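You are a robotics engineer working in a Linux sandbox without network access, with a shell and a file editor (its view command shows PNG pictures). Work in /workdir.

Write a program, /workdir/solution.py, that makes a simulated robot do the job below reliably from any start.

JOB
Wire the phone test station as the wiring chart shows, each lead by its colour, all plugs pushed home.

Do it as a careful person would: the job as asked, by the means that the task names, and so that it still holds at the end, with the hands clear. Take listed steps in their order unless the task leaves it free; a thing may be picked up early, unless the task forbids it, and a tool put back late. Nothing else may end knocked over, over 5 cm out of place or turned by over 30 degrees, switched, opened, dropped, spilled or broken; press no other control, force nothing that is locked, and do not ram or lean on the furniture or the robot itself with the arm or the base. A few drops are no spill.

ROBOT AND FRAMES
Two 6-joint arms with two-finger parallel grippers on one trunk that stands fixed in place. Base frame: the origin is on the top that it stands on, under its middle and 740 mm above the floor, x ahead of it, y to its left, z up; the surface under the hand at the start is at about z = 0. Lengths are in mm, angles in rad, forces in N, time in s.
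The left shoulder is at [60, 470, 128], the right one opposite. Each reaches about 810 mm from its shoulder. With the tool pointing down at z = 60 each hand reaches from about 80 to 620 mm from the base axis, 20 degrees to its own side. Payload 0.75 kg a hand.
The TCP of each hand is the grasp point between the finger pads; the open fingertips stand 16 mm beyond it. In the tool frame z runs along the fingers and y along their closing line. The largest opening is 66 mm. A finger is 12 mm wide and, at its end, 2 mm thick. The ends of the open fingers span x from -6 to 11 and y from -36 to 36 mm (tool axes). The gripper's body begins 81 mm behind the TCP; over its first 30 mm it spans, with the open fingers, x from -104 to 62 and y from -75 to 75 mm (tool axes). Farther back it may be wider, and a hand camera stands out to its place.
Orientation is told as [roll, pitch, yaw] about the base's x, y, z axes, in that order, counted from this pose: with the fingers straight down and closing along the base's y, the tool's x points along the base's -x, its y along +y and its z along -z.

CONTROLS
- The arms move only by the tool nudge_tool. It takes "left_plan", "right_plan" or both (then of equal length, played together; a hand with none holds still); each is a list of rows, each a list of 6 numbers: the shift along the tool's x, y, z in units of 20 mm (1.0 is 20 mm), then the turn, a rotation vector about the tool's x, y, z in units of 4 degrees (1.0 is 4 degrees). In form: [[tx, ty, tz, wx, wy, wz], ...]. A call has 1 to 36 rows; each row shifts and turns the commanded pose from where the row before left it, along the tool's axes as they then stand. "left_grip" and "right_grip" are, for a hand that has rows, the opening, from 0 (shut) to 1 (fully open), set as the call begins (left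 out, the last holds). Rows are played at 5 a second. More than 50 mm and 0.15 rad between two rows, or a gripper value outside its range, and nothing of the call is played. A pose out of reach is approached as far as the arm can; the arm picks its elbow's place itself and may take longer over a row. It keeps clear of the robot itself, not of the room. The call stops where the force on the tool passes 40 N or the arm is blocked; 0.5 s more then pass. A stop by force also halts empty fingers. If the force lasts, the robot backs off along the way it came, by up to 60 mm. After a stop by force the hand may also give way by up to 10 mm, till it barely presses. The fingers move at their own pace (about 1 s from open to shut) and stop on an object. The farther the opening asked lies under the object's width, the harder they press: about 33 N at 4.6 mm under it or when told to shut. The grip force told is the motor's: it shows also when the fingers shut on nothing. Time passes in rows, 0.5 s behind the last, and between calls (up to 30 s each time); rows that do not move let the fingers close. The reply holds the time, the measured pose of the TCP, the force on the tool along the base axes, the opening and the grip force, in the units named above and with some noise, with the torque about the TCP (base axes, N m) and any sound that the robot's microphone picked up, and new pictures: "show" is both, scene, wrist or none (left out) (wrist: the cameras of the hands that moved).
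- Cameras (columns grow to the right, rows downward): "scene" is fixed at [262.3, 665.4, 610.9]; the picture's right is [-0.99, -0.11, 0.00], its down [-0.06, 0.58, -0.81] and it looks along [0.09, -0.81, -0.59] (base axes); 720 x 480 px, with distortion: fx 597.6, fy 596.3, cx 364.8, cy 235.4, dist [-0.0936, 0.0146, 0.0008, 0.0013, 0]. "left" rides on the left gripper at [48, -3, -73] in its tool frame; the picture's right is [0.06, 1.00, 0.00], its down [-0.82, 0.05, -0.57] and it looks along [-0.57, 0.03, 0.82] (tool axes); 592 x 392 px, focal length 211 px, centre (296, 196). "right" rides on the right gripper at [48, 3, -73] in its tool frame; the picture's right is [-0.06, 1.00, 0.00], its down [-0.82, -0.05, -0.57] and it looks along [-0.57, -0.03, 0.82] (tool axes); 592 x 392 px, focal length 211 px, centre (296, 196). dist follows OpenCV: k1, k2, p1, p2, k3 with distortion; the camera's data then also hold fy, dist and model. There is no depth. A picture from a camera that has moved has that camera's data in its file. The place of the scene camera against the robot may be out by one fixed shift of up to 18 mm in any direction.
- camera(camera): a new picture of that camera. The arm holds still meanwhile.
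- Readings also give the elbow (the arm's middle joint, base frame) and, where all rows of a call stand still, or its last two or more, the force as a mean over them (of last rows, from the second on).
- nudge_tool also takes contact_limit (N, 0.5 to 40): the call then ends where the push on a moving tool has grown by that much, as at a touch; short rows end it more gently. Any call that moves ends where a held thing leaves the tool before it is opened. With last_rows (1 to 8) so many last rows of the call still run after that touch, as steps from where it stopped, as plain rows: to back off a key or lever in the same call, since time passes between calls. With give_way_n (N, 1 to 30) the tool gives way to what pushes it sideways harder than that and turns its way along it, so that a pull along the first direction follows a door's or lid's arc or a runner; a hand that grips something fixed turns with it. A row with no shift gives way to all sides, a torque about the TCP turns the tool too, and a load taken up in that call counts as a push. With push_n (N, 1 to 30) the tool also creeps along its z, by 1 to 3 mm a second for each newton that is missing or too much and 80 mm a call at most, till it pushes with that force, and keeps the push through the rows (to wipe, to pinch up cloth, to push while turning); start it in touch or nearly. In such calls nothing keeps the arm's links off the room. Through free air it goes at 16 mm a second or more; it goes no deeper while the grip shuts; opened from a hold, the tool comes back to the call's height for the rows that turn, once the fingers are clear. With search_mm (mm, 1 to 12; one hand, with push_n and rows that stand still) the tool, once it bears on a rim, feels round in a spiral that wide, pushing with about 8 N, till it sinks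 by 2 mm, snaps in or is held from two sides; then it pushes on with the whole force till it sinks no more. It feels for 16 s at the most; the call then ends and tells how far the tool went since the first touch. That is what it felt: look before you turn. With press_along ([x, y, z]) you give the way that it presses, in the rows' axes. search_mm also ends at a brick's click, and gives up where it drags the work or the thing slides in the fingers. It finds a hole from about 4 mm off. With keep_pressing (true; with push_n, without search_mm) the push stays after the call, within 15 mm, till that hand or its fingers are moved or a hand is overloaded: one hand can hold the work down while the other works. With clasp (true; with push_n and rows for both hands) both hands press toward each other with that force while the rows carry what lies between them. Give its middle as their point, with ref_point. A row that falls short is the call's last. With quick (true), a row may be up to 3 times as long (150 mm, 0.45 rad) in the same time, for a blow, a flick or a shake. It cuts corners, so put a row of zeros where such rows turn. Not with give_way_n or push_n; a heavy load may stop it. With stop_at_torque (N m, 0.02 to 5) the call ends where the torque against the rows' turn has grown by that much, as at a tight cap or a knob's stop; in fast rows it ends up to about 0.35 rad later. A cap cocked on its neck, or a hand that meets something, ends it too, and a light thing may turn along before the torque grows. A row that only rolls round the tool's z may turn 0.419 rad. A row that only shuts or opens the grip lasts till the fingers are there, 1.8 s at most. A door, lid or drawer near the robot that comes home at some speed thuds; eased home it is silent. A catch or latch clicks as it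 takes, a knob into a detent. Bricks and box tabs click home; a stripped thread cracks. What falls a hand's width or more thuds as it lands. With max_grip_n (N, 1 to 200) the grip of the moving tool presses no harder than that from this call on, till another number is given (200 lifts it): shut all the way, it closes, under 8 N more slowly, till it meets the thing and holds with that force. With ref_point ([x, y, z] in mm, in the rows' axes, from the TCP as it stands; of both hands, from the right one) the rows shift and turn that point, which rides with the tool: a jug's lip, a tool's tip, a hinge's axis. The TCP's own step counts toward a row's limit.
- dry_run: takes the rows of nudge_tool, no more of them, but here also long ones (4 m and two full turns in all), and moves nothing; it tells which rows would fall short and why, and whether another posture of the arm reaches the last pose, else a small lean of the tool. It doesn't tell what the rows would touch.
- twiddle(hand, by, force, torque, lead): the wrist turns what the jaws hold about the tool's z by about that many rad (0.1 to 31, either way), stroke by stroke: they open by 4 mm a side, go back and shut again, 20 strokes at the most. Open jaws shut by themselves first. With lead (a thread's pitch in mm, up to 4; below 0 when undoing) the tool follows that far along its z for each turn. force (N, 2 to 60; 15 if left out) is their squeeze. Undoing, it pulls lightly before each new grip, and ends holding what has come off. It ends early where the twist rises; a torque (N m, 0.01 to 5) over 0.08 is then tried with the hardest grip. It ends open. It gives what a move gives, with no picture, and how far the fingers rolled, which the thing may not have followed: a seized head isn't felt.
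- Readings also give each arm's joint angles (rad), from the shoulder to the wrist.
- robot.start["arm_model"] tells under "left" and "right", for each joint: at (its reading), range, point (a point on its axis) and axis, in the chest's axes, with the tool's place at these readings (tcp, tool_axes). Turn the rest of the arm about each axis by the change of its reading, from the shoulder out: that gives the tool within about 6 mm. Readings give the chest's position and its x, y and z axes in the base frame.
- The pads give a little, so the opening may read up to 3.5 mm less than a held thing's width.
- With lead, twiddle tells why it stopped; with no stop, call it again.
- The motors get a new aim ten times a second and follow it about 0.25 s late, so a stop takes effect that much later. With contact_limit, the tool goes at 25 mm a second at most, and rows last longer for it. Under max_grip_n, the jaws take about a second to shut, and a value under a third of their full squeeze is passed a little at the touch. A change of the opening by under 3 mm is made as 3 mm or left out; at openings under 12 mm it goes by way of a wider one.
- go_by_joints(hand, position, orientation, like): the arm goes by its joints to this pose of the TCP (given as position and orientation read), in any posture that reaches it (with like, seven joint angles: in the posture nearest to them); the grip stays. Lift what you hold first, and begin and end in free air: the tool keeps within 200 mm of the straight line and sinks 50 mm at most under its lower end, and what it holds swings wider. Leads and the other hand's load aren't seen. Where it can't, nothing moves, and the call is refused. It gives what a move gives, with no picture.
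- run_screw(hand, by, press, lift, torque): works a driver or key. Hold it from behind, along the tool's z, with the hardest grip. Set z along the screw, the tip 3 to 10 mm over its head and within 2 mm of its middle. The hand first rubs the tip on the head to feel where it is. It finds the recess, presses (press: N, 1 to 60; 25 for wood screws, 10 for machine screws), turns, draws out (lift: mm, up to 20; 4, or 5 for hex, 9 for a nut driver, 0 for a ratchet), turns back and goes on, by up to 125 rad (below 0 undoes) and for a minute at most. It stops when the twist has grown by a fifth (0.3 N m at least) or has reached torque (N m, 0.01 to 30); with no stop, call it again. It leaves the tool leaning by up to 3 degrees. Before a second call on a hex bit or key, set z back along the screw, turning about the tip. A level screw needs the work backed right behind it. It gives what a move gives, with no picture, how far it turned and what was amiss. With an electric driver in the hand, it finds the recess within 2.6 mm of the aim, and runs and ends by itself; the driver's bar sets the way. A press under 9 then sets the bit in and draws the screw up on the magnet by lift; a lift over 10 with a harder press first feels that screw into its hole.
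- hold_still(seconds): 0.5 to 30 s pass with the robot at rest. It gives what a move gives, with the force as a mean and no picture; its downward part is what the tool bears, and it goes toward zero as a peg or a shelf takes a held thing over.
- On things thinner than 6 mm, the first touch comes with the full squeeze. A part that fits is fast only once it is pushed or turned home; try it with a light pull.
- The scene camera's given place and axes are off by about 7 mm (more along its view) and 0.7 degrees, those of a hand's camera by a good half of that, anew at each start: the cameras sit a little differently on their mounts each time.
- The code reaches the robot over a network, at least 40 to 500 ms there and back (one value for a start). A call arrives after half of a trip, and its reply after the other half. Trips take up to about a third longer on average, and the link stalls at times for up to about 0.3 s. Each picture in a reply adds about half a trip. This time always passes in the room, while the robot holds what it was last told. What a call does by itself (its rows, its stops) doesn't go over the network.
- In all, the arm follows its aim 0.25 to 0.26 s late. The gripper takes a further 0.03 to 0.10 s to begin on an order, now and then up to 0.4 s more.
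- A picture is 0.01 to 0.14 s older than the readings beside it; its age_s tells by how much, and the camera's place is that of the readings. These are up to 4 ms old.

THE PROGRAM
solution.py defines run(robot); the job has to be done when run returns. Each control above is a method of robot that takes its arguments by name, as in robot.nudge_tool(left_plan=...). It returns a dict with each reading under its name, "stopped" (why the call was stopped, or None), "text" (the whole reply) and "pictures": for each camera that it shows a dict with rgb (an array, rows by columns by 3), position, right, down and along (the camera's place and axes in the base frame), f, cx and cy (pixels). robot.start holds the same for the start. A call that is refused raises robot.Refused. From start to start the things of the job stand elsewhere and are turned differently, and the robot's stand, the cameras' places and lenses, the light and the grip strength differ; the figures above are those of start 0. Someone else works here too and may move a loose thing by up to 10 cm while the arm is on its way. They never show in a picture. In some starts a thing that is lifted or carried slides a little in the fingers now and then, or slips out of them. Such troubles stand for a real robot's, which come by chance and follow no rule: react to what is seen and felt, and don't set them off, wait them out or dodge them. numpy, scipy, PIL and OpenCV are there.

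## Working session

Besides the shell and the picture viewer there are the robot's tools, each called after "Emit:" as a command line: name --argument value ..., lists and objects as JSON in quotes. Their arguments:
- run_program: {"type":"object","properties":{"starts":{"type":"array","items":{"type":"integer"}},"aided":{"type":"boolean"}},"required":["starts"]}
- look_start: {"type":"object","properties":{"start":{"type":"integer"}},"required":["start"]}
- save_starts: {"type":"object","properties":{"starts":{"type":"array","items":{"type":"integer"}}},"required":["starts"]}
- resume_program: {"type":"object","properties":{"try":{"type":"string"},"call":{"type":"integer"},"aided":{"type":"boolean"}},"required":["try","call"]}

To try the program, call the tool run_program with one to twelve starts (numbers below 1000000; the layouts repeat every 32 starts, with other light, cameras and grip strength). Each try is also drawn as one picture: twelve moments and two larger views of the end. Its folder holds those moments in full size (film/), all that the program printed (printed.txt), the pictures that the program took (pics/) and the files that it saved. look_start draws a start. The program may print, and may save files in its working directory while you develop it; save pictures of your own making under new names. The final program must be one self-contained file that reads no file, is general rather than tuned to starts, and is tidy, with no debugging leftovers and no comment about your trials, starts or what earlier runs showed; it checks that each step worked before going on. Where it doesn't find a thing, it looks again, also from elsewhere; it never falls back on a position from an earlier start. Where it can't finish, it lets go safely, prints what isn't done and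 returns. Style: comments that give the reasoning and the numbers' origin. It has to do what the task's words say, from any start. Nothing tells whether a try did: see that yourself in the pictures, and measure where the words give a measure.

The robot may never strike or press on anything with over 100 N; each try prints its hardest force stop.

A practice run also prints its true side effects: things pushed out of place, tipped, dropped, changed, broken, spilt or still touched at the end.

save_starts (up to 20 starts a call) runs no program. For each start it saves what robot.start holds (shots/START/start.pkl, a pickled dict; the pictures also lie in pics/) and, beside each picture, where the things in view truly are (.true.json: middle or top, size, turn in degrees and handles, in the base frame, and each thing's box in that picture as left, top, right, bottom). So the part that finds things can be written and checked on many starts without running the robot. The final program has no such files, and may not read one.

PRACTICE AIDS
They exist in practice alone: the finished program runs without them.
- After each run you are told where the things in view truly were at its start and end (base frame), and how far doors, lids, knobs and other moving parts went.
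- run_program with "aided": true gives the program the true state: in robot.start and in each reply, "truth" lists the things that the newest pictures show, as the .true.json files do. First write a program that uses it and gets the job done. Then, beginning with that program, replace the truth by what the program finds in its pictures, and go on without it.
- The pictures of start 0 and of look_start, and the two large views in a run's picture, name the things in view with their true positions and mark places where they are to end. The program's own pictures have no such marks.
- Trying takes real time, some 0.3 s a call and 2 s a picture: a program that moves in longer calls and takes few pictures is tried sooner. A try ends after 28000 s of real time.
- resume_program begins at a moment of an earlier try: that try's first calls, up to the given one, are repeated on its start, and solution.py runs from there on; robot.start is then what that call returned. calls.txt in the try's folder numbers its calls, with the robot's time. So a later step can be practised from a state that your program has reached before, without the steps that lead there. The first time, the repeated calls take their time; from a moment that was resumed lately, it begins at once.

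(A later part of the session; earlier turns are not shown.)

```bash
cd /workdir && cat src/g_rig.py src/c_hand.py
```

```text
# ---------------------------------------------------------------- moving and looking

class Setback(Exception):
    """A step didn't work, and may be tried again."""


def heading_of(tool):
    return np.arctan2(-tool[0, 1], tool[1, 1])


class Rig:
    """Both hands, moved by their true poses. Only one at a time is out over the bench."""

    def __init__(self, robot):
        self.robot = robot
        self.hands = [Hand(robot, side) for side in ("left", "right")]
        self.world = World(self.hands)
        self.busy = None

    def posture(self, hand, pose):
        """The joint readings for a true pose of the tool, or None where the arm can't well take it."""
        wrist, shoulder = apply(pose, (0, 0, -200)), hand.points[1]
        # Upper arm and forearm are 606 mm together, and folded tightly the arm meets its own base.
        # The trunk is a pole of 45 mm radius at the origin.
        reach = wrist[:2] - shoulder[:2]
        nearest = shoulder[:2] + reach * np.clip(-shoulder[:2] @ reach / (reach @ reach), 0, 1)
        if not 190 < np.linalg.norm(wrist - shoulder) < 585 or np.linalg.norm(nearest) < 110:
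            return None
        bearing = np.arctan2(reach[1], reach[0])
        roll = (heading_of(pose) - bearing + np.pi) % (2 * np.pi) - np.pi
        q = self.world.reading(hand, pose, np.array([-hand.sign * bearing, 0.2, 1.5, 0, 1.3, hand.sign * roll]))
        if q is None or np.any(q < hand.limits[:, 0] + 0.08) or np.any(q > hand.limits[:, 1] - 0.08) or q[4] < 0.3:
            return None
        return q

    def clear(self, pose, opening):
        """Whether the gripper keeps off the devices and the trunk, and its body off the bench."""
        points = apply(pose, gripper_points(opening))
        for name, place in self.world.devices().items():
            local = apply(invert(place), points)
            if np.all((local > DEVICES[name].low - 2) & (local < DEVICES[name].high + 2), 1).any():
                return False
        body = gripper_points(opening)[:, 2] < -45
        return np.linalg.norm(points[:, :2], axis=1).min() > 70 and points[body, 2].min() > 10

    def reaches(self, hand, opening, *poses):
        return all(self.posture(hand, pose) is not None and self.clear(pose, opening) for pose in poses)

    def passable(self, hand, poses):
        pose, q = self.world.tool(hand), hand.q
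        low, high = hand.limits[:, 0] + 0.03, hand.limits[:, 1] - 0.03
        low[4] = 0.2        # near 0 the wrist's first and last joint line up
        low, high = np.minimum(low, q - 0.02), np.maximum(high, q + 0.02)
        for goal in poses:
            step = gap(pose, goal)
            count = int(max(np.linalg.norm(step[:3]) / 40, np.linalg.norm(step[3:]) / 0.2)) + 1
            for k in range(1, count + 1):
                q = self.world.reading(hand, moved(pose, step * k / count), q)
                if q is None or np.any(q < low) or np.any(q > high):
                    return False
            pose = goal
        return True

    def go(self, hand, *poses, **options):
        """Moves the tool straight through true poses."""
        if not self.passable(hand, poses):
            raise Setback("the arm can't get there")
        goals, q = [], hand.q
        for pose in poses:
            q = self.world.reading(hand, pose, q)
            goals.append(hand.forward(q)[0])
        hand.move(*goals, **options)
        if hand.halted:
            raise Setback(hand.halted)

    def settle(self, hand, pose, within, **options):
        """Goes to a pose, and again while friction leaves the tool too far to the side of it."""
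        for _ in range(3):
            self.go(hand, pose, **options)
            if np.linalg.norm(gap(self.world.tool(hand), pose)[:2]) < within:
                break

    def travel(self, hand, goal, height=110.0, **options):
        """Up, over and down to a pose, turning the way round that the wrist allows."""
        self.call(hand)
        here = self.world.tool(hand)
        ends = [shifted(pose, Z * max(0, height - pose[2, 3])) for pose in (here, goal)]
        spin = (heading_of(goal) - heading_of(here) + np.pi) % (2 * np.pi) - np.pi
        middle = (ends[0][:3, 3] + ends[1][:3, 3]) / 2
        routes = [[]] + [[frame(tool_axes(heading_of(here) + total / 2, 0.15), middle + Y * hand.sign * aside)]
                         for total in (spin, spin - np.sign(spin) * 2 * np.pi) for aside in (0, 50, 120)]
        for route in routes:
            poses = [ends[0], *route, ends[1], goal]
            if self.passable(hand, poses):
                return self.go(hand, *poses, **options)
        # Close to a joint's end no straight line will do, and the joints are turned evenly instead.
        for end in (ends[1], frame(tool_axes(0, 0.3), (260, 200 * hand.sign, 220))):
            q = self.posture(hand, end)
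            poses = [] if q is None else [self.world.tool(hand, between) for between in np.linspace(hand.q, q, 16)[1:]]
            if poses and all(self.clear(pose, hand.opening) and pose[2, 3] > min(here[2, 3] - 5, 80) for pose in poses) \
                    and self.passable(hand, poses + [ends[1], goal]):
                return self.go(hand, *poses, ends[1], goal, **options)
        raise Setback("the arm can't get there")

    def call(self, hand):
        """Makes room for a hand: the other one goes to its own side."""
        other = self.busy
        if other not in (None, hand):
            self.travel(other, frame(tool_axes(0, 0.1), (290, 420 * other.sign, 220)), pace=45)
        self.busy = hand

    def view(self, hand):
        if hand.side not in (hand.reply.get("pictures") or {}):
            hand.read(self.robot.camera(camera=hand.side))
        return hand.view()

    def look(self, hand):
        """Brings the map up to date with the hand's picture, and gives what it shows."""
        view = self.view(hand)
        self.world.observe(hand, view)
        return Sight(view, self.world.camera(hand), self.world.devices())

    def look_down(self, spot, hands):
        """Looks at a spot from as nearly above it as one of these hands can. Where that isn't
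        possible, it looks from behind: most cables run that way, so their height misleads least."""
        for asides in ((0, 35), (70, 110, 160)):
            for hand in hands:
                for aside in asides:
                    for lean, ahead in ((-0.3, -15), (-0.55, 30), (-0.1, -45), (0.1, -75), (0.3, -110), (-0.7, 70)):
                        axes, eye = tool_axes(0, lean), np.array([spot[0] + ahead, spot[1] + aside * hand.sign, 180])
                        pose = frame(axes, eye - axes @ hand.mount[:3, 3])
                        if eye[0] < self.world.state[0] - 15 and self.reaches(hand, 66, pose):
                            self.travel(hand, pose, pace=45, grip=66, show="wrist")
                            return self.look(hand)
        return None

    def survey(self):
        """Each hand finds its camera's mount over the bare bench, and then the station."""
        for hand in self.hands[::-1]:
            for x, y in ((190, 170), (170, 100), (220, 260)):
                self.travel(hand, frame(tool_axes(0, -0.35), (x, y * hand.sign, 175)), pace=45, grip=66, show="wrist")
                if hand.find_mount() > 0.6:
                    break
            for x, y, z, lean in ((260, 130, 290, 0.55), (300, 80, 300, 0.45), (220, 160, 300, 0.6)):
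                self.travel(hand, frame(tool_axes(0, lean), (x, y * hand.sign, z)), pace=45, show="wrist")
                if self.world.survey(hand, hand.view()):
                    break
            else:
                raise Setback("the station isn't to be seen")
        return True


# ---------------------------------------------------------------- hands

# A finger's outline in the tool's frame, y counted outward from half the opening. These corners
# were triangulated from hand camera pictures at several openings, with the tip set 16 mm out.
FINGER_ROOT, TIP_FAR, TIP_NEAR, FINGER_BACK = np.array(
    [[-17.7, 4.9, -40.0], [1.2, 0.0, 14.0], [11.0, 0.6, 16.0], [17.8, 17.7, -20.0]])


def gripper_points(opening):
    """Points on the fingers, the camera and the gripper's body, in the tool's frame."""
    finger = np.vstack([np.linspace((11, 2, 16), (18, 18, -20), 4), np.linspace((1, 2, 14), (-18, 8, -40), 5), (30, 35, -50)])
    points = np.vstack([finger + Y * opening / 2,
                        [[72, 25, -62], [35, 25, -55], [62, 75, -81], [-20, 75, -81], [-104, 75, -81], [-104, 0, -81]]])
    return np.vstack([points, points * [1, -1, 1]])


class Hand(Arm):
    """An arm with its camera."""

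    def __init__(self, robot, side):
        super().__init__(robot, side)
        self.sign = 1 if side == "left" else -1
        picture = robot.start["pictures"][side]
        axes = np.transpose([picture["right"], picture["down"], picture["along"]])
        self.mount = invert(self.pose) @ frame(Rotation.from_matrix(axes).as_matrix(), picture["position"])

    def finger(self, s):
        corners = np.array([FINGER_ROOT, TIP_FAR, TIP_NEAR, FINGER_BACK])
        return (corners + [0, self.opening / 2, 0]) * [1, s, 1]

    def view(self, margin=2):
        """The newest picture, with the part that the gripper covers marked."""
        picture = self.reply["pictures"][self.side]
        height, width = picture["rgb"].shape[:2]
        covered = np.zeros((height, width), np.uint8)
        for s in (-1, 1):
            seen = apply(invert(self.mount), self.finger(s))
            root, far, near, back = [picture["cx"], picture["cy"]] + picture["f"] * seen[:, :2] / seen[:, 2:] - 0.5
            up = (root - far) / np.linalg.norm(root - far)
            out = (back - near) / np.linalg.norm(back - near)
            # Some 35 pixels beyond the tip the finger's carriage takes over from its back.
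            knee = near + out * 110
            outline = [far + up * 600, far, near, knee, knee + [s * 600, 0], knee + [s * 600, 600]]
            cv2.fillPoly(covered, [np.int32(np.round(np.array(outline) * 16))], 1, shift=4)
        covered[[0, -1]], covered[:, [0, -1]] = 1, 1
        covered = cv2.dilate(covered, np.ones((2 * margin + 1,) * 2, np.uint8))
        return View(picture, (1 - covered).astype(np.float32))

    def finger_points(self):
        """Points on the fingers' outline, the outline's run there, and a way that is outward."""
        points, runs, outs = [], [], []
        for s in (-1, 1):
            root, far, near, back = self.finger(s)
            for a, b, count, out in ((far, root, 14, (-s, 0)), (near, far, 4, (-s, 0)),
                                     (near, (near + back) / 2, 10, (0, -1))):
                points += list(np.linspace(a, b, count + 2)[1:-1])
                runs += [(b - a) / np.linalg.norm(b - a)] * count
                outs += [out] * count
        return np.array(points), np.array(runs), np.array(outs)

    def find_mount(self):
        """Fits the camera's place to the fingers' outline: it is told up to 8 mm wrong."""
        picture = self.reply["pictures"][self.side]
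        view = View(picture, np.pad(np.ones(np.subtract(picture["rgb"].shape[:2], 2), np.float32), 1))
        points, runs, outs = self.finger_points()
        seen = apply(invert(self.mount), points)
        run = view.project(seen + 0.1 * runs @ self.mount[:3, :3]) - view.project(seen)
        normals = run[:, ::-1] * [1, -1] / np.linalg.norm(run, axis=1)[:, None]
        normals *= np.sign(np.sum(normals * outs, 1))[:, None]
        steps = np.arange(-12, 12.1, 1.0)
        shifts = np.stack(np.meshgrid(steps, steps, steps), -1).reshape(-1, 1, 3)
        pixels = view.project(seen + shifts)
        grey = np.minimum(view.rgb.mean(2), 0.7)
        contrast = view.sample(pixels + 2 * normals, grey) - view.sample(pixels - 2 * normals, grey)
        shift = shifts[contrast.sum(1).argmax(), 0]
        for reach in (4, 3, 2, 2):
            targets, found = view.find_edges(view.project(seen + shift), normals,
                                             np.tile(DARK, (len(seen), 1)), reach, 0.08)
            off, slope = view.misfit(seen + shift, targets, normals)
            weights = found * robust(off, reach / 2)
            shift = shift - np.linalg.solve(slope.T * weights @ slope + 0.01 * np.eye(3), slope.T * weights @ off)
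        share = np.mean(found & (np.abs(off) < 0.8))
        if share > 0.6:
            self.mount = shifted(self.mount, -self.mount[:3, :3] @ shift)
        return share
```

```bash
cd /workdir && cat src/e_plugs.py
```

```text
# ---------------------------------------------------------------- plugs and cables

RELIEF, CABLE = 10.0, 3.5       # the strain relief's length and the cable's thickness


class Kind:
    """A size of plug. Its frame: the middle of the body's front, x along the nose, z up."""

    def __init__(self, name, length, width, height, nose, nose_size):
        self.name, self.length, self.width, self.height, self.nose = name, length, width, height, nose
        self.low, self.high = np.array([-length, -width / 2, -height / 2]), np.array([0, width / 2, height / 2])
        # Corner points of the body, less its rounding, and of the strain relief.
        ring = np.array([[0, np.cos(a), np.sin(a)] for a in np.arange(12) * np.pi / 6])
        self.parts = [np.vstack([lattice(*zip(self.low + cut, self.high - cut)) for cut in 0.8 * (1 - np.eye(3))]),
                      np.vstack([3.25 * ring - length * X, 2.25 * ring - (length + RELIEF) * X])]
        self.nose_corners = lattice((0, nose), *[(-half, half) for half in np.array(nose_size) / 2])

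    def edges(self, colour):
        """The body's edges and those of the strain relief, which tapers from 6.5 to 4.5 mm."""
        parts = [box_edges(self.low, self.high, 1.2, colour, (8, 6, 2))]
        for back, radius in ((3, 2.95), (5, 2.75), (7, 2.55), (9, 2.35)):
            spot = (-self.length - back, 0, 0)
            parts += [edge(spot, spot, a, b, radius, colour, 1) for a in (Y, -Y) for b in (Z, -Z)]
        return np.vstack(parts)


WIDE, NARROW = Kind("wide", 24, 16.5, 9, 9, (12, 4.5)), Kind("narrow", 23, 12, 8, 7, (8.3, 2.6))
LEADS = {"yellow": YELLOW, "black": DARK, "red": RED, "blue": BLUE}
PLUG_EDGES = {(colour, kind): kind.edges(LEADS[colour]) for colour in LEADS for kind in (WIDE, NARROW)}


class Plug:
    def __init__(self, colour, kind, pose, merit=1.0):
        self.colour, self.kind, self.pose, self.merit = colour, kind, pose, merit

    @property
    def middle(self):
        return apply(self.pose, (-self.kind.length / 2, 0, 0))

    @property
    def heading(self):
        return np.arctan2(self.pose[1, 0], self.pose[0, 0])

    @property
    def foot(self):
        """A level frame under the body's front."""
        depth = np.abs(self.pose[2, 1:3]) @ self.kind.high[1:]
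        return frame(about_z(self.heading), (*self.pose[:2, 3], self.middle[2] - depth))

    @property
    def level(self):
        """The axes of its foot, in its own axes."""
        return self.pose[:3, :3].T @ about_z(self.heading)

    @property
    def pitch(self):
        """By how much its tail is raised."""
        return -np.arcsin(self.pose[2, 0])

    def lying(self, pitch, roll):
        """The plug on the same spot of the bench, as its cable may hold it: tail raised, and rolled."""
        axes = about_z(self.heading) @ turn(Y * pitch) @ turn(X * roll)
        lowest = (np.vstack([self.kind.nose_corners, self.kind.parts[0]]) @ axes[2]).min()
        return self.at(frame(axes, (*(self.middle + axes[:, 0] * self.kind.length / 2)[:2], -lowest)))

    def at(self, pose, merit=1.0):
        return Plug(self.colour, self.kind, pose, merit)

    def outline(self, view, pose):
        """The outline at this pose in the camera's frame, less what the plug itself covers."""
        edges, kind = PLUG_EDGES[self.colour, self.kind], self.kind
        rows, points, pixels, normals = view.outline(edges, pose)
        eye = invert(pose)[:3, 3]
        beyond = points + 60 * (points - eye) / np.linalg.norm(points - eye, axis=1)[:, None]
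        relief = edges[rows, 9] > 2
        clear = np.where(relief, ~hidden(beyond, eye, kind.low - 0.8, kind.high + 0.8),
                         ~hidden(beyond, eye, np.array([-kind.length - 40, -3.6, -3.6]),
                                 np.array([-kind.length, 3.6, 3.6])))
        return points[clear], pixels[clear], normals[clear]


def likeness(rgb, colour):
    """From 0 to 1, how much each pixel has a lead's colour."""
    red, green, blue = np.moveaxis(rgb, -1, 0)
    top = rgb.max(-1)
    if colour == "black":
        return np.clip((0.68 - top) / 0.3, 0, 1) * np.clip(2 - 5 * (top - rgb.min(-1)) / (top + 0.15), 0, 1)
    lead = {"yellow": np.minimum(red, green) - blue, "red": red - np.maximum(green, blue),
            "blue": blue - np.maximum(red, green)}[colour]
    return np.clip((lead / (top + 0.15) - 0.08) / 0.27, 0, 1)


def disc(size):
    return cv2.getStructuringElement(cv2.MORPH_ELLIPSE, (size, size))


class Sight:
    """What a picture shows of the leads, given the camera's pose."""

    def __init__(self, view, camera, devices):
        self.view, self.camera, self.into = view, camera, invert(camera)
        self.like = {colour: np.float32(likeness(view.rgb, colour)) for colour in LEADS}
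        rays = np.c_[(lattice(*(np.arange(0, n, 2) for n in view.size)) - view.centre) / view.f,
                     np.ones(view.size.prod() // 4)] @ camera[:3, :3].T
        bench = rays[:, 2] < -0.1
        ground = camera[:3, 3] + rays * (camera[2, 3] / np.maximum(-rays[:, 2], 0.1))[:, None]
        for name, pose in devices.items():
            bench &= ~hidden(apply(invert(pose), ground), apply(invert(pose), camera[:3, 3]),
                             DEVICES[name].low * [1, 1, 0] - 3, DEVICES[name].high + 3)
        self.bench = view.free * np.kron(bench.reshape(view.size // 2).T, np.ones((2, 2), np.float32))
        # Shadows and the mat are dark too, but broader than any plug.
        black = self.like["black"] - cv2.morphologyEx(self.like["black"] * self.bench, cv2.MORPH_OPEN, np.ones((41, 41)))
        self.slim = {colour: like * self.bench for colour, like in {**self.like, "black": black}.items()}
        self.leads = {**self.slim, "black": 2 * self.slim["black"] - 1}

    def pixels(self, points):
        return self.view.project(apply(self.into, points))

    def read(self, image, points):
        return self.view.sample(self.pixels(points), image)

    def foreign(self, colour):
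        """Where other leads lie on the bench."""
        others = np.max([like for other, like in self.leads.items() if other != colour], 0)
        return np.uint8((others > 0.5) & (others > self.like[colour]))

    def past_others(self, colour):
        """The picture less what other leads cover, with their blurred rims."""
        return self.view.without(cv2.dilate(cv2.morphologyEx(self.foreign(colour), cv2.MORPH_OPEN, disc(3)), disc(3)))

    def slide(self, view, plug, shifts):
        """Slides the outline by these shifts in the plug's axes, to where it best parts the
        lead's colour from the rest."""
        local, like = self.into @ plug.pose, self.like[plug.colour]
        points, _, normals = plug.outline(view, local)
        pixels = view.project(apply(local, points + shifts[:, None]))
        step = max(1.3, 1.5 * view.f / max(local[2, 3], 20)) * normals
        contrast = (view.sample(pixels - step, like) - view.sample(pixels + step, like)) * view.sees(pixels)
        score = contrast.sum(1) / max(len(points), 1)
        return plug.at(plug.pose @ shifted(np.eye(4), shifts[score.argmax()]), score.max())

    def fit(self, view, plug, doubt, reaches=(3, 2, 2), first=None):
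        """Fits a plug's pose to its edges, beginning at `first`. The rows of `doubt` are the
        ways in which it may be off, in its own axes. The merit is the share of edges that fit."""
        known, start = np.linalg.inv(doubt.T @ doubt), self.into @ plug.pose
        change = np.zeros(6) if first is None else gap(np.eye(4), invert(plug.pose) @ first.pose)
        for reach in reaches:
            points, pixels, normals = plug.outline(view, start @ moved(np.eye(4), change))
            visible = view.sees(pixels)
            if visible.sum() < 6:
                return plug.at(plug.pose, 0.0)
            targets, found = view.find_edges(pixels, normals, np.tile(LEADS[plug.colour], (len(points), 1)), reach, 0.04)
            for scale in (reach, reach / 2):
                now = start @ moved(np.eye(4), change)
                off, slope = view.misfit(apply(now, points), targets, normals)
                slope = slope @ now[:3, :3]
                slope = np.c_[slope, np.cross(points, slope)]
                weights = found * robust(off, scale) / 0.6 ** 2
                change = change - np.linalg.solve(known + slope.T * weights @ slope, known @ change + slope.T * weights @ off)
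        return plug.at(plug.pose @ moved(np.eye(4), change), np.sum(found & (np.abs(off) < 0.9)) / visible.sum())

    def judge(self, view, plug):
        """From 0 to 1: colour inside the outline, none outside it, and a cable that leaves at the back."""
        local, like = self.into @ plug.pose, self.like[plug.colour]
        points, pixels, normals = plug.outline(view, local)
        step = max(1.3, 1.2 * view.f / max(local[2, 3], 20)) * normals
        seen = view.sees(pixels + step)
        if len(seen) == 0 or seen.mean() < 0.35 or self.view.sees(pixels + step).mean() < 0.55:
            return plug.at(plug.pose, 0.0)
        contrast = (view.sample(pixels - step, like) - view.sample(pixels + step, like))[seen].mean()
        fan = np.radians(np.arange(-40, 41, 8))[:, None, None]
        cable = (-plug.kind.length - RELIEF, 0, -1.5) + np.array([3, 7, 11, 15])[:, None] * (np.sin(fan) * Y - np.cos(fan) * X)
        cable = view.project(apply(local, cable @ turn(X * -np.arctan2(*plug.pose[2, 1:3])).T))
        tail = np.where(view.sees(cable), view.sample(cable, like), 0.5).mean(1).max()
        return plug.at(plug.pose, contrast * (0.6 + 0.4 * min(1.0, tail / 0.6)) * (1 + plug.merit) / 2
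                       * min(1.0, 0.65 + 0.5 * seen.mean()))

    def find(self, colour, sought=None):
        """The plugs of one colour that lie on the bench within 300 mm of the camera, best first.
        If no other kind than `sought` is to be expected, it is also looked for on its side."""
        view = self.past_others(colour)
        eye, steps = self.camera[:3, 3], np.arange(-270, 270, 1.5)
        grid = lattice(eye[0] + steps, eye[1] + steps, [6]).reshape(len(steps), -1, 3)
        near = np.linalg.norm(grid - eye, axis=-1) < 300
        flat = np.float32(self.read(self.slim[colour], grid) * near)
        covered = self.read(self.view.free - view.free, grid)
        flat = np.maximum(flat, np.minimum(cv2.morphologyEx(flat, cv2.MORPH_CLOSE, disc(9)), covered))
        # A body fills a 7 mm square, which no cable does, but not much of a 45 mm square.
        thick = cv2.GaussianBlur(cv2.erode(flat, np.ones((5, 5))), (0, 0), 3) - cv2.blur(flat, (31, 31)) * 0.6
        peaks = np.argwhere((thick > 0.05) & (thick >= cv2.dilate(thick, np.ones((15, 15)))))
        shifts, doubt = lattice(np.arange(-8, 8.1, 2), np.arange(-4.5, 4.6, 1.5), [0]), np.diag([5, 5, 0.3, 0.03, 0.02, 0.3])
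        plugs = []
        self.dbg = flat, thick, peaks  # DEV
        for i, j in sorted(peaks, key=lambda peak: -thick[tuple(peak)])[:12]:
            trials = []
            for kind, roll in [(WIDE, 0), (NARROW, 0)] + [(sought, np.pi / 2)] * (sought is not None):
                plug = Plug(colour, kind, along(kind.length / 2)).lying(0, roll)
                slid = [self.slide(view, plug.at(frame(about_z(heading), (*grid[i, j, :2], 0)) @ plug.pose), shifts @ plug.level.T)
                        for heading in np.radians(np.arange(0, 360, 10))]
                best = int(np.argmax([plug.merit for plug in slid]))
                opposite = max((slid[(best + k) % 36] for k in (17, 18, 19)), key=lambda plug: plug.merit)
                fits = [self.judge(view, self.fit(view, one, doubt @ np.kron(np.eye(2), plug.level.T))) for one in (slid[best], opposite)]
                trials.append(max(fits, key=lambda plug: plug.merit))
                trials[-1].merit -= 0.05 * roll
            # Where another lead hides one side, the picture doesn't tell the kind, and both are kept.
            plugs += [plug for plug in trials if plug.merit > max(trial.merit for trial in trials) - 0.1]
        return sorted(plugs, key=lambda plug: -plug.merit)

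    def track(self, plug, reach, height, tilt=0.04):
        """Finds a plug again within `reach` of where it was seen; `height` and `tilt` are the doubts in those."""
        view, steps = self.past_others(plug.colour), np.arange(-reach, reach + 0.1, 1.0)
        slid = self.slide(view, plug, lattice(steps, steps, [0]) @ plug.level.T)
        doubt = np.diag([3, 3, height, tilt * 1.3, tilt * 0.7, 0.08]) @ np.kron(np.eye(2), plug.level.T)
        return self.judge(view, self.fit(view, slid, doubt, (4, 3, 2, 2)))

    def from_behind(self, plug):
        """Finds a plug again in a slanting view, which also shows whether it lies flat."""
        best = self.track(plug, 14, 0.3)
        if best.merit < 0.7 and plug.foot[2, 3] < 20:
            tilted = max((self.track(plug.lying(pitch, roll), 14, 0.3, 0.15)
                          for pitch in (0, 0.25, 0.5) for roll in (0, -0.7, 0.7, np.pi / 2)), key=lambda plug: plug.merit)
            if tilted.merit > best.merit + 0.15:
                return tilted
        return best

    def in_socket(self, plug):
        """Finds a plug that is home at this pose, or stands out from there by up to its nose's length.
        A tug from the side may have left it some 10 degrees askew."""
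        view, shifts = self.past_others(plug.colour), lattice(np.arange(-plug.kind.nose - 1, 1.1, 0.5), (-1, 0, 1), [0])
        slid = max((self.slide(view, plug.at(plug.pose @ frame(about_z(yaw), (0, 0, 0))), shifts)
                    for yaw in np.linspace(-0.2, 0.2, 5)), key=lambda plug: plug.merit)
        return self.judge(view, self.fit(view, slid, np.diag([2, 1, 0.2, 0.02, 0.02, 0.05])))

    def share(self, plug):
        """How much of the place of a plug's top has its colour, as far as other leads leave it bare."""
        kind, view = plug.kind, self.past_others(plug.colour)
        top = lattice(np.arange(-kind.length, -3), np.arange(2, kind.width - 1) - kind.width / 2, [kind.height / 2])
        pixels = self.pixels(apply(plug.pose, top))
        seen = view.sees(pixels)
        return view.sample(pixels, self.like[plug.colour])[seen].mean() if seen.mean() > 0.3 else None

    def between_pads(self, plug):
        """Fits a held plug, first by its silhouette and then by its edges. The pads let it shift
        along them and pitch, and its stiff cable may have lifted its tail by 20 degrees."""
        local, kind = self.into @ plug.pose, plug.kind
        corner = np.int32(self.view.project(apply(local, (-14, 0, 0)))) - 50
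        window = np.s_[corner[1]:corner[1] + 100, corner[0]:corner[0] + 100]
        # Black shows only against the bench.
        view = self.past_others(plug.colour).without(1 - self.bench if plug.colour == "black" else 0 * self.bench)
        evidence = ((2 * self.like[plug.colour] - 1) * view.free)[window]
        # The cable goes on where the strain relief ends, so a stripe as wide as it tells nothing.
        stripe = self.view.project(apply(local, lattice((-14, -45), (-2, 2), [0]))) - corner
        cv2.fillConvexPoly(evidence, cv2.convexHull(np.int32(np.round(stripe))), 0)
        evidence = cv2.resize(evidence, None, fx=4, fy=4)
        # The picture tells only the shift across the line of sight. It is shared out between
        # x and z by how unsure each is, about 2 and 1 mm.
        across = np.cross(apply(invert(plug.pose), self.camera[:3, 3]) + 10 * X, Y)
        across /= np.linalg.norm(across)
        shift = across * [4, 0, 1]
        ways = np.array([np.r_[shift / (shift @ across), 0, 0, 0], np.r_[0, 0, -4, 0, 1, 0] * 0.07])

        def score(change, dark_nose):
            shape = np.zeros(evidence.shape, np.uint8)
            for part, mark in zip([kind.nose_corners, *kind.parts], (2, 1, 1)):
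                pixels = self.view.project(apply(local @ moved(np.eye(4), change), part)) - corner
                cv2.fillConvexPoly(shape, cv2.convexHull(np.int32(np.round(4 * pixels + 1.5))), mark)
            total = evidence[shape == 1].sum() + dark_nose * np.maximum(evidence[shape == 2], 0).sum()
            return total / 16 - 2 * np.sum((change[[0, 2, 4]] / [2, 1.2, 0.2]) ** 2)

        doubt, fits = np.vstack([ways, np.diag([0.05, 0.4, 0.05, 0.01, 0.001, 0.015])]), []
        # The metal nose is bright or dark with what it mirrors, so it may pass for black.
        for dark_nose in {False, plug.colour == "black"}:
            best = max(lattice(np.arange(-7, 7.1), np.arange(-7, 9)) @ ways, key=lambda change: score(change, dark_nose))
            for step in (0.4, 0.15):
                best = max(best + lattice(*[np.arange(-2, 3) * step] * 2) @ ways, key=lambda change: score(change, dark_nose))
            fits.append(self.fit(view, plug.at(plug.pose @ moved(np.eye(4), best)), doubt, (2, 2)))
        return max(fits[::-1], key=lambda plug: plug.merit)

    def trail(self, plug, count=40):
        """Follows the plug's cable over the bench in steps of 4 mm, as far as it shows."""
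        own = np.where(self.bench > 0, np.maximum(self.like[plug.colour], 0.4 * self.foreign(plug.colour)), 0.4)
        own = cv2.GaussianBlur(np.float32(own), (0, 0), 1.2)
        paths = np.array([[[*apply(plug.pose, (2 - plug.kind.length - RELIEF, 0, 0))[:2], 2.5]]])
        headings, totals, bends = np.array([plug.heading + np.pi]), np.zeros(1), np.linspace(-0.3, 0.3, 7)
        for _ in range(count):
            headings = (headings[:, None] + bends).ravel()
            paths = np.repeat(paths, len(bends), 0)
            ends = paths[:, -1] + 4 * np.c_[np.cos(headings), np.sin(headings), 0 * headings]
            totals = (totals[:, None] - 4 * bends ** 2).ravel() + self.read(own, ends)
            order = np.argsort(-totals)
            # Of paths that have come to the same place and heading, only the best goes on.
            _, firsts = np.unique(np.round(np.c_[ends[:, :2] / 0.7, headings / 0.1])[order], axis=0, return_index=True)
            best = order[np.sort(firsts)[:120]]
            paths, headings, totals = np.concatenate([paths, ends[:, None]], 1)[best], headings[best], totals[best]
        lost = np.flatnonzero(np.convolve(self.read(own, paths[0]) < 0.25, np.ones(2), "valid") > 1)
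        return paths[0][:max(2, lost[0])] if len(lost) else paths[0]

    def clutter(self, plug=None, trail=None):
        """Where the picture shows any lead, less this plug and the first stretch of its cable."""
        if plug is None:
            return np.float32(np.max(list(self.leads.values()), 0) > 0.5)
        kind, own = plug.kind, np.zeros(self.bench.shape, np.uint8)
        for front, back, half in ((kind.nose + 1.5, 0, kind.width / 2), (1.5, -kind.length - 1.5, kind.width / 2 + 1.5),
                                  (0, -kind.length - RELIEF - 2, 5)):
            corners = apply(plug.pose, lattice((front, back), (-half, half), (-kind.height / 2, kind.height / 2)))
            cv2.fillConvexPoly(own, cv2.convexHull(np.int32(np.round(self.pixels(corners)))), 1)
        for start, end, depth in zip(trail, trail[1:], apply(self.into, trail)[:, 2]):
            ends = np.int32(np.round(self.pixels(np.array([start, end]))))
            cv2.line(own, *map(tuple, ends.tolist()), 1, int(2 * CABLE * self.view.f / max(depth, 40)) + 1)
        foreign = self.foreign(plug.colour)
        if plug.colour != "black":
            # The plug's own nose and shadow are dark, but they don't reach on beyond it as a black cable does.
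            black = np.uint8(self.leads["black"] > 0.5)
            count, labels = cv2.connectedComponents(black)
            stray = np.bincount(labels[(own == 0) & (black > 0)], minlength=count) < 40
            foreign[stray[labels] & (black > 0)] = 0
        return np.float32((foreign > 0) | (self.leads[plug.colour] > 0.5) & (own == 0))
```

```bash
cd /workdir && ls runs | tail -14; cat sm.py; python3 sm.py 024 10 17 21 15 12
```

```text
023_start30
023_start7
024_start1
024_start10
024_start12
024_start13
024_start15
024_start16
024_start17
024_start18
024_start19
024_start20
024_start21
024_start22
import sys,glob,re,collections
# sm.py RUN [starts]: one line per pick, setbacks, odd inspections
run=int(sys.argv[1])
for d in sorted(glob.glob(f'runs/{run:03d}_start*'),key=lambda d:int(d.split('start')[1])):
    s=d.split('start')[1]
    if len(sys.argv)>2 and s not in sys.argv[2:]: continue
    out=[];pecks=0
    for l in open(d+'/notes.txt'):
        w=l.split()
        if re.match(r'\d+ (yellow|black|red|blue)',l):
            m=re.search(r'crossed (\d+)',l)
            out.append(f"\n {w[0]} {'K' if w[1]=='black' else w[1][0].upper()}>{w[3] if w[3] not in('phone','reader') else w[2]} c{m.group(1)}"+(' P' if 'PARK' in l else ''))
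        elif l.startswith('   shift grip'): out.append(' shift' + ('' if '[-10.' in l else '-CABLE'))
        elif l.startswith('   press'): out.append(' +' if 'snap' in l else ' -')
        elif l.startswith('   shut') and not(abs(float(w[2])-15.85)<.5 or abs(float(w[2])-11.4)<.5): out.append(' w'+w[2])
        elif l.startswith('SETBACK'): out.append(' !'+' '.join(w[1:9]))
        elif l.startswith('inspect'):
            m=re.search(r'(\d\.\d+) (-?\d+\.\d) (-?\d+)',l)
            if float(m.group(1))<.6 or float(m.group(2))>1.4 or abs(int(m.group(3)))>3: out.append('\n I '+' '.join(w[1:2])+' '+(w[3] if w[3] not in('phone','reader') else w[2])+' '+m.group(0))
    t=''.join(out).split('\n')
    print('==',s,'|'.join(t))
== 10 | 8 B>IN c0 P shift| 25 B>POWER c0 +| 49 R>OUT c0 +| 73 K>pink c0 shift| 90 K>pink c0 +| 114 K>PHONE c0 P shift w8.0| 134 Y>READER c0 +| 164 Y>battery c144 !173 another cable lies on the plug| 178 Y>battery c171 !188 another cable lies on the plug| 193 Y>battery c261 - +| 233 K>PHONE c41 w8.0| 251 K>PHONE c0 w8.0| 264 K>PHONE c115 w8.0| 277 K>PHONE c31 w8.0| 310 R>green c0 +| 338 B>IN c0 shift-CABLE w1.9| 355 B>IN c0 - - +| I 401 battery 0.77 1.4 5| I 406 OUT 0.95 1.6 -4| I 425 battery 0.8 1.2 5| I 430 OUT 0.93 1.6 -4| I 449 battery 0.77 1.2 5| I 454 OUT 0.97 1.6 -3| I 473 battery 0.77 1.2 5| I 478 OUT 0.97 1.4 -4| I 496 battery 0.79 1.5 5| I 501 OUT 0.98 1.4 -4
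== 12 | 10 B>IN c0 P shift| 30 B>POWER c0 +| 59 R>OUT c0 +| 89 K>pink c0 shift| 106 K>pink c15 w6.8| 119 K>pink c0 +| 147 K>PHONE c0 P shift| 169 Y>READER c0 shift| 184 Y>READER c0 +| 214 Y>battery c0 - +| 272 R>green c52 - +| 310 B>IN c0 +| 419 K>PHONE c60 shift-CABLE w0.0 !427 the fingers are 0.0 mm apart on| 430 K>PHONE c10 shift-CABLE w0.0 !439 the fingers are 0.0 mm apart on| 442 K>PHONE c11 shift-CABLE !444 the plug isn't where it was| 447 K>PHONE c11 shift-CABLE w0.0 !455 the fingers are 0.0 mm apart on| 458 K>PHONE c43 shift-CABLE !460 the plug isn't where it was| 463 K>PHONE c44 shift-CABLE !465 the plug isn't where it was| 468 K>PHONE c48 shift-CABLE w0.0 !476 the fingers are 0.0 mm apart on| 479 K>PHONE c230 shift-CABLE w4.4 !487 the fingers are 4.4 mm apart on
== 15 | 13 B>IN c0 P shift| 29 B>POWER c0 +| 55 R>OUT c67 +| 92 K>pink c8 +| 119 K>PHONE c0 P shift| 138 Y>READER c0 +| 162 Y>battery c0 +| 185 K>PHONE c0 +| 212 R>green c26 +| I 252 POWER 0.87 1.2 -5| I 267 POWER 0.87 1.2 -5| I 282 POWER 0.9 1.1 -5| I 297 POWER 0.89 1.1 -5| I 312 POWER 0.87 1.4 -5
== 17 | 13 B>IN c0 - +| 56 B>POWER c0 +| 85 R>OUT c0 +| 118 K>pink c0 shift| 136 K>pink c0 +| 162 K>PHONE c0 P shift| 186 Y>READER c51 +| 212 Y>battery c80 +| 255 R>green c0 +
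== 21 | 9 B>IN c0 +| 35 B>POWER c0 +| 60 R>OUT c0 +| 91 K>pink c0 P shift| 112 K>PHONE c0 P shift| 132 Y>READER c0 +| 157 Y>battery c57 - +| 216 K>PHONE c54| 229 K>PHONE c137 w17.5 +| 287 R>green c105 shift| 302 R>green c0 shift| 318 R>green c0 +| I 344 PHONE 0.59 0.2 0| I 345 PHONE 0.25 10.4 2| I 346 PHONE 0.39 0.1 0| I 377 PHONE 0.59 0.2 0| I 378 PHONE 0.44 0.1 0| I 379 PHONE 0.36 0.1 0| I 414 PHONE 0.58 0.1 0| I 415 PHONE 0.45 0.1 0| I 416 PHONE 0.38 0.1 0| I 449 PHONE 0.59 0.1 0| I 450 PHONE 0.42 0.0 0| I 451 PHONE 0.36 -0.0 0| I 485 PHONE 0.39 0.0 0| I 486 PHONE 0.38 0.1 0
```

```bash
cd /workdir && cat fm.py; cat lg.py; cat show.py; ls runs/024_start10 runs/024_start10/film; nproc; free -g
```

```text
import sys,glob,cv2
from vw import montage,lab
import numpy as np
# fm.py RUN START [idx..]: film frames
d=glob.glob(f'runs/{int(sys.argv[1]):03d}_start{sys.argv[2]}')[0]; fs=sorted(glob.glob(d+'/film/*.png'))
idx=[int(i) for i in sys.argv[3:]] or range(len(fs))
ims=[lab(cv2.imread(fs[i])[...,::-1].copy(),fs[i].split('/')[-1][:-4]) for i in idx]
k=1 if len(ims)<=4 else .62
montage([cv2.resize(i,None,fx=k,fy=k,interpolation=cv2.INTER_AREA) for i in ims],2 if len(ims)<=4 else 3,'view/a.png')
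import sys
from off import *
# lg.py RUN START a b : calls a..b with true tool pose
run,start,a,b=map(int,sys.argv[1:5]); R=Run(run,start)
np.set_printoptions(suppress=True,precision=1,linewidth=220)
for n in range(a,b+1):
    name,k,o=R.L[n]
    if n not in R.S: break
    J=R.job(n); side=[s for s in('left','right') if s+'_plan' in k]
    H=[h for h in J.hands if h.side==(side[0] if side else k.get('camera',J.busy.side))][0]; T=J.world.tool(H)
    tip=apply(T,TIP_NEAR*[1,0,1])
    print(n,H.side[0],len(k.get(H.side+'_plan',[])),'g',k.get(H.side+'_grip') and round(66*k[H.side+'_grip']),'tip',tip,'hd',round(np.degrees(heading_of(T))),'lean',round(float(np.arccos(-T[2,2])),2),'F',o[H.side+'_contact_force'],'w',o[H.side+'_gripper_width'],o[H.side+'_grip_force'],'P' if o.get('pictures') else '',o.get('heard',''),(o['stopped'] or '')[:110])
import sys
from off import *
def sheet(run,start,idx,box=None,z=1.0,cols=4,path='view/a.png',gamma=0.7):
    L=log(run,start); ims=[]
    for i in idx:
        if i>=len(L) or not L[i][2].get('pictures'): continue
        im=up(pic(L,i)['rgb'])
        if box: im=im[box[1]:box[3],box[0]:box[2]]
        im=np.uint8((im/255.)**gamma*255)
        ims.append(lab(cv2.resize(im,None,fx=z,fy=z,interpolation=cv2.INTER_CUBIC if z>1 else cv2.INTER_AREA),i))
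    montage(ims,cols,path)
if __name__=='__main__':
    a=sys.argv; idx=[]
    for w in a[3].split(','):
        idx+=list(range(int(w.split('-')[0]),int(w.split('-')[1])+1)) if '-' in w else [int(w)]
    if len(a)>4 and a[4]=='c': sheet(int(a[1]),int(a[2]),idx,(216,130,376,290),2.0,4)
    elif len(a)>4 and a[4]=='f': sheet(int(a[1]),int(a[2]),idx,None,1.0,2)
    else: sheet(int(a[1]),int(a[2]),idx,None,0.7,3)
runs/024_start10:
calls.txt
film
film.png
log.pk
notes.txt
pics
printed.txt
solution.py
states.pk

runs/024_start10/film:
00_0s.png
01_37s.png
02_76s.png
03_136s.png
04_191s.png
05_272s.png
06_379s.png
07_522s.png
08_682s.png
09_840s.png
10_984s.png
11_1137s.png
2
               total        used        free      shared  buff/cache   available
Mem:               3           0           3           0           0           3
Swap:              0           0           0
```

```bash
cd /workdir && python3 fm.py 24 17 0 2 4 5 6 7 8 9 11
```

```text
(no output)
```

View /workdir/view/a.png

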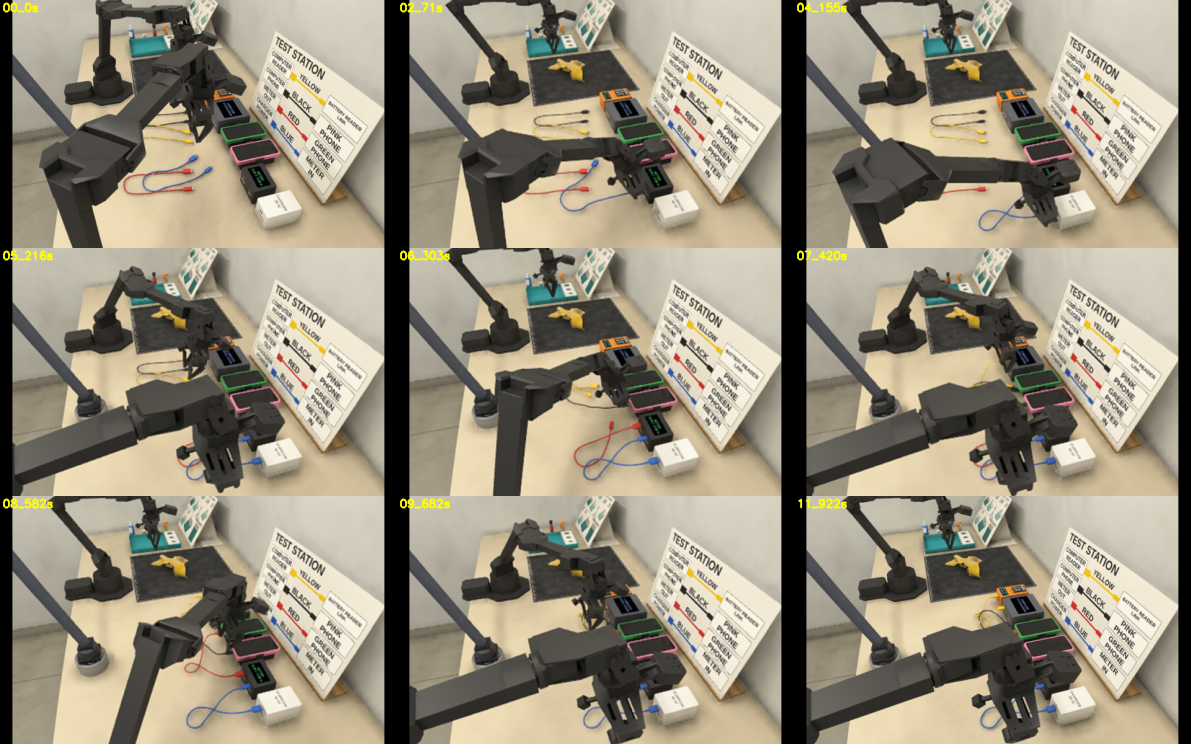

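```bash
cd /workdir && cat off.py && cat tt.py && grep -n "" runs/024_start17/notes.txt | sed -n '95,200p' | cut -c1-170
```

```text
import glob
exec(''.join(open(f).read() for f in sorted(glob.glob('/workdir/src/[a-y]_*.py'))))
from vw import log,pic,up,lab,crop,montage,load
import time
note=print
np.set_printoptions(suppress=True,precision=2,linewidth=220)
class Fake:
    def __init__(s,o): s.start=o
def dec(o):
    o=dict(o);o['pictures']={c:{**p,'rgb':cv2.imdecode(p['rgb'],1)} for c,p in o['pictures'].items()};return o
def base(view,z): return cv2.resize(np.uint8(np.clip(view.rgb,0,1.4)**.7*200*(0.6+0.4*view.free[...,None])),None,fx=z,fy=z,interpolation=cv2.INTER_CUBIC)
def draw(W,hand,view,z=2,im=None):
    im=base(view,z);p=W.match(view,W.camera(hand),W.devices(),2)[0]
    for u in view.project(apply(invert(W.camera(hand))@W.station,p)): dot(im,u,z)
    return im
def dot(im,u,z,c=(255,0,255),r=1.0): cv2.circle(im,tuple(int(v) for v in np.round(((u+.5)*z-.5)*16)),int(16*r),c,-1,cv2.LINE_AA,4)
class Replay:
    """plays a logged run back to the program, whatever it asks for"""
    Refused=RuntimeError
    def __init__(s,L): s.L=L;s.n=0;s.start=dec(L[0][2])
    def __getattr__(s,name):
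        def f(**k):
            s.n+=1
            if s.n>=len(s.L): raise StopIteration
            assert s.L[s.n][0]==name,(s.n,name,s.L[s.n][0])
            o=s.L[s.n][2]
            return dec(o) if o.get('pictures') else o
        return f
def deg(g): return np.r_[g[:3], np.degrees(g[3:])]
import pickle
exec('def _restore'+open('/workdir/dev.py').read().split('def _restore')[1].split('def _getattr')[0])
def states(run,start):
    out={}
    with open(glob.glob(f'/workdir/runs/{run:03d}_start{start}')[0]+'/states.pk','rb') as f:
        while True:
            try: n,s=pickle.load(f); out[n]=s
            except EOFError: return out
class Run:
    def __init__(s,run,start): s.L=log(run,start); s.S=states(run,start)
    def job(s,n):
        R=Fake(None); R.n=n; o=s.L[n][2]; return _restore(R,s.S[n],dec(o) if o.get('pictures') else o)
    def sight(s,n):
        J=s.job(n); H=[h for h in J.hands if h.side in s.L[n][2]['pictures']][0]
        return J,H,Sight(H.view(),J.world.camera(H),J.world.devices())
def outl(im,S,plug,z,c=(255,0,255)):
    for u in plug.outline(S.view,S.into@plug.pose)[1]: dot(im,u,z,c)
def grey(a,z): return cv2.resize(np.uint8(np.clip(a,0,1)*255)[...,None].repeat(3,2),None,fx=z,fy=z,interpolation=cv2.INTER_NEAREST)
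import sys,re
from off import *
# tt.py RUN..: re-track hover/close pictures with low merit
ims=[]
for run in map(int,sys.argv[1:]):
  for d in sorted(glob.glob(f'runs/{run:03d}_start*')):
    s=int(d.split('start')[1]); R=None; cnt=0
    for l in open(d+'/notes.txt'):
        m=re.match(r'(\d+) (\w+) (.*?) \[ *(\S+) +(\S+) *\] (\S+)',l)
        if m: pick=m; prev=None
        m=re.match(r'   (hover|close) (\d+) (\S+)',l)
        if m and m.group(1)=='hover': hov=int(m.group(2)),float(m.group(3))
        if m and m.group(1)=='close' and min(hov[1],float(m.group(3)))<.55 and cnt<4 and hov[0]-int(pick.group(1))<5:
            cnt+=1; R=R or Run(run,s); col=pick.group(2); kind=SOCKETS[pick.group(3)].kind
            p=Plug(col,kind,frame(about_z(np.radians(float(pick.group(6)))),(float(pick.group(4)),float(pick.group(5)),kind.height/2))@along(kind.length/2))
            out=[]
            for n,reach,hh,old in ((hov[0],14,.3,hov[1]),(int(m.group(2)),6,1.,m.group(3))):
                J,H,S=R.sight(n); p=S.track(p,reach,hh)
                t=[t for t in R.L[n][2].get('truth',[]) if t['name']==f'{kind.name} {col} plug']
                out.append(f"{old}->{p.merit:.2f} p{np.degrees(p.pitch):.0f} r{np.degrees(np.arctan2(*p.pose[2,1:3])):.0f} e{(apply(p.pose,(-12.7,0,0))-t[0]['centre']).round(0) if t else ''}")
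                z=4; im=base(S.view,z); outl(im,S,p,z); u=np.int32(S.pixels(p.middle)*z); im=np.pad(im,((200,200),(200,200),(0,0))); u+=200
                ims.append(lab(up(im[u[1]-110:u[1]+110,u[0]-95:u[0]+95]),f'{s}:{n}'))
            print(run,s,hov[0],col,kind.name,*out,sep='  ')
montage(ims,8,'view/a.png')
95:   down [ 0.5 -0.4 -0.4] [-0.7  0.3  3.1]
96:   shut 93 15.8 [ 0.4 -2.  -0.4] [-2.  -1.3  5.2]
97:   free 94 262 0.0
98:   held 95 1.0 [ 0.5  0.1  0.4 -0.  -3.2 -0.1]
99:   socket 96 0.91 (44, 52) [-0.1  0. ]
100:   socket 97 0.87 (54, 64) [0.2 0.1]
101:   peck (0, 0)
102:      nose [-4.2 -0.5  0.1] [-1.9 -1.5  0. ]
103:      load 99 [ 1.4 -0.7 -1.3] [-5.   0.2 -2.1] None
104:      wiggle [ 2.3 -0.6 -1.3] [-5.3 -0.4 -0.2] None
105:      push 9 [ 2.7 -0.4 -1.3] [-11.2  -1.6  -1. ]  None
106:      push 13 [ 4.  -0.2 -1.1] [-15.   -1.2  -1.3]  None
107:      push 17 [ 4.3 -0.1 -1.1] [-16.9  -0.7  -1.2]  None
108:      push 21 [ 7.4  0.3 -0.9] [-16.3   0.9  -4.1]  None
109:      push 25 [ 9.2  0.  -0.8] [-28.7  -1.1  -0.2] snap None
110:      push 29 [ 9.2  0.3 -0.8] [-33.9  -4.8   1.2] snap None
111:   press 107 snap [ 9.3 -0.2 -0.9] [ 1.6 -0.8 -3.4]
112:   look 111 left [329.  45.] (95, 109)
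113:      saw yellow narrow [330.  44.] -29 0.87
114:      saw yellow wide [336.  97.] -34 0.93
115:pass black yellow 9
116:   look 113 right [334. -98.] (112, 116)
117:   look 114 right [ 385. -148.] (113, 133)
118:   look 115 right [ 265. -148.] (66, 72)
119:   look 116 right [385.   2.] (166, 178)
120:      saw black wide [370. 220.] -94 0.34
121:      saw black narrow [352. 160.] -6 0.91
122:   look 118 left [352. 160.] (92, 110)
123:      saw black narrow [352. 159.] -6 0.95
124:      saw black wide [367. 220.] -4 0.96
125:118 black pink phone [352. 159.] -6 merit 0.95 crossed 0 None 
126:   shift grip left 0.3 [-10.   0.] 1.0 20
127:   spot [332. -30.] 0
128:   pull 6
129:   hover 120 0.93 [ 0.3 -0.1  0.1  0.4  0.  -0.1] (139, 159)
130:   close 123 0.91 [-0.5 -0.   0.4  0.2  0.3 -0.1]
131:   down [-0.9 -0.3 -0.2] [ 0.2 -0.3 -0.1]
132:   down [-1.1 -0.2 -0.7] [ 0.5 -0.5  0.8]
133:   down [-1.3 -0.1 -1.3] [-1.3  0.8  5.2]
134:   shut 128 11.2 [-1.7 -1.4 -1.3] [-1.1  0.8  5.2]
135:   free 129 170 0.0
136:   swing [345. 159. 240.] [340.  84. 240.] [335.   8. 240.]
137:   look 136 right [332. -30.] (102, 112)
138:      saw black narrow [349. -34.] -17 0.94
139:136 black pink phone [349. -34.] -17 merit 0.94 crossed 0 ('right', 0.5) 
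140:   pull 6
141:   hover 137 0.93 [-0.  -0.5  0.  -0.   0.4  0.3] (160, 182)
142:   close 140 0.89 [0.1 0.  0.2 0.4 0.7 0.1]
143:   down [ 0.7  0.1 -0.2] [-0.4 -0.6  4. ]
144:   shut 143 11.2 [ 0.   0.2 -0.2] [-0.9 -1.8  4.6]
145:   free 144 163 0.0
146:   held 145 1.0 [ 0.4 -0.   0.5  0.  -4.3 -0.1]
147:   socket 146 0.97 (59, 69) [-1.8  0.3]
148:   socket 147 0.95 (72, 78) None
149:   peck (0, 0)
150:      nose [-4.1  0.6  0.6] [-1.7 -3.2 -1. ]
151:      nose [-2.7 -0.5 -1.3] [-1.2 -1.9 -0.1]
152:      nose [-3.  -0.2 -0.4] [-0.9 -1.7  0.3]
153:      load 151 [ 1.  -0.1 -0.2] [-6.5 -1.  -0.9] None
154:      wiggle [ 1.6 -0.4 -0.5] [-7.3 -0.3 -0.8] None
155:      push 9 [ 2.  -0.2 -0.5] [-12.7  -1.9   0.2]  None
156:      push 13 [ 3.2  0.  -0.2] [-14.1  -0.2  -1.7]  None
157:      push 17 [ 4.1  0.  -0.4] [-18.5  -2.2  -0.7]  None
158:      push 21 [ 7.2 -0.  -0.3] [-20.7   0.9  -3.1] snap None
159:      push 27 [ 7.4 -0.3 -0.6] [-0.3 -1.   1.4] snap stopped in row 4 (right hand): the arm was blocked; the comm
160:   press 158 snap [ 7.3 -0.3 -0.6] [0.4 0.8 3. ]
161:   look 162 left [367. 220.] (118, 124)
162:      saw black wide [354. 200.] 52 0.96
163:162 black computer PHONE [354. 200.] 52 merit 0.96 crossed 0 None PARK 8
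164:   shift grip left 0.3 [-10.   0.] 1.0 41
165:   spot [361. -30.] 0
166:   pull 6
167:   hover 164 0.94 [ 0.5 -0.   0.  -1.1  0.1  0. ] (59, 59)
168:   close 167 0.8 [-0.2 -0.1  0.1 -1.7  1.5  0.1]
169:   down [ 0.1  0.4 -0.6] [ 0.4 -0.4  1.2]
170:   down [ 0.1  0.4 -0.7] [-0.9 -0.4  5.7]
171:   shut 171 15.8 [-0.3  0.9 -0.7] [-1.8  0.2  6.2]
172:   free 172 260 0.0
173:   swing [353. 200. 140.] [356. 108. 240.] [360.  16. 240.]
174:   look 178 left [361. -30.] (186, 199)
175:      saw black wide [366. -30.] -6 0.9
176:   look 179 left [336.  97.] (82, 108)
177:      saw yellow narrow [336.  -1.] 33 0.32
178:      saw yellow wide [341.  -3.] 18 0.4
179:   look 180 left [334. 150.] (88, 104)
180:      saw yellow wide [345.  -2.] 12 0.34
181:   look 181 left [274. 179.] (69, 82)
182:   look 182 left [394. 179.] (103, 127)
183:      saw yellow wide [348.  15.] 42 0.4
184:      saw yellow narrow [344.  -6.] 12 0.41
185:   look 183 left [274.  29.] (72, 77)
186:      saw yellow narrow [346.  -5.] 13 0.53
187:      saw yellow wide [352.  18.] 41 0.69
188:   look 184 left [352.  18.] (181, 189)
189:      saw yellow narrow [346.  -4.] 13 0.59
190:      saw yellow wide [351.  18.] 41 0.73
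191:   look 185 left [346.  -4.] (189, 204)
192:      saw yellow narrow [346.  -4.] 14 0.57
193:      saw yellow wide [352.  19.] 41 0.71
194:   look 186 left [352.  19.] (178, 188)
195:      saw yellow narrow [346.  -4.] 13 0.59
196:      saw yellow wide [352.  18.] 41 0.74
197:186 yellow computer READER [352.  18.] 41 merit 0.74 crossed 51 ('left', 0.5) 
198:   pull 6
199:   hover 187 0.84 [-0.1 -0.1  0.  -0.2  0.1 -0. ] (148, 172)
200:   close 190 0.93 [-0.9 -0.5  0.  -0.1  0.4 -0.2]
```

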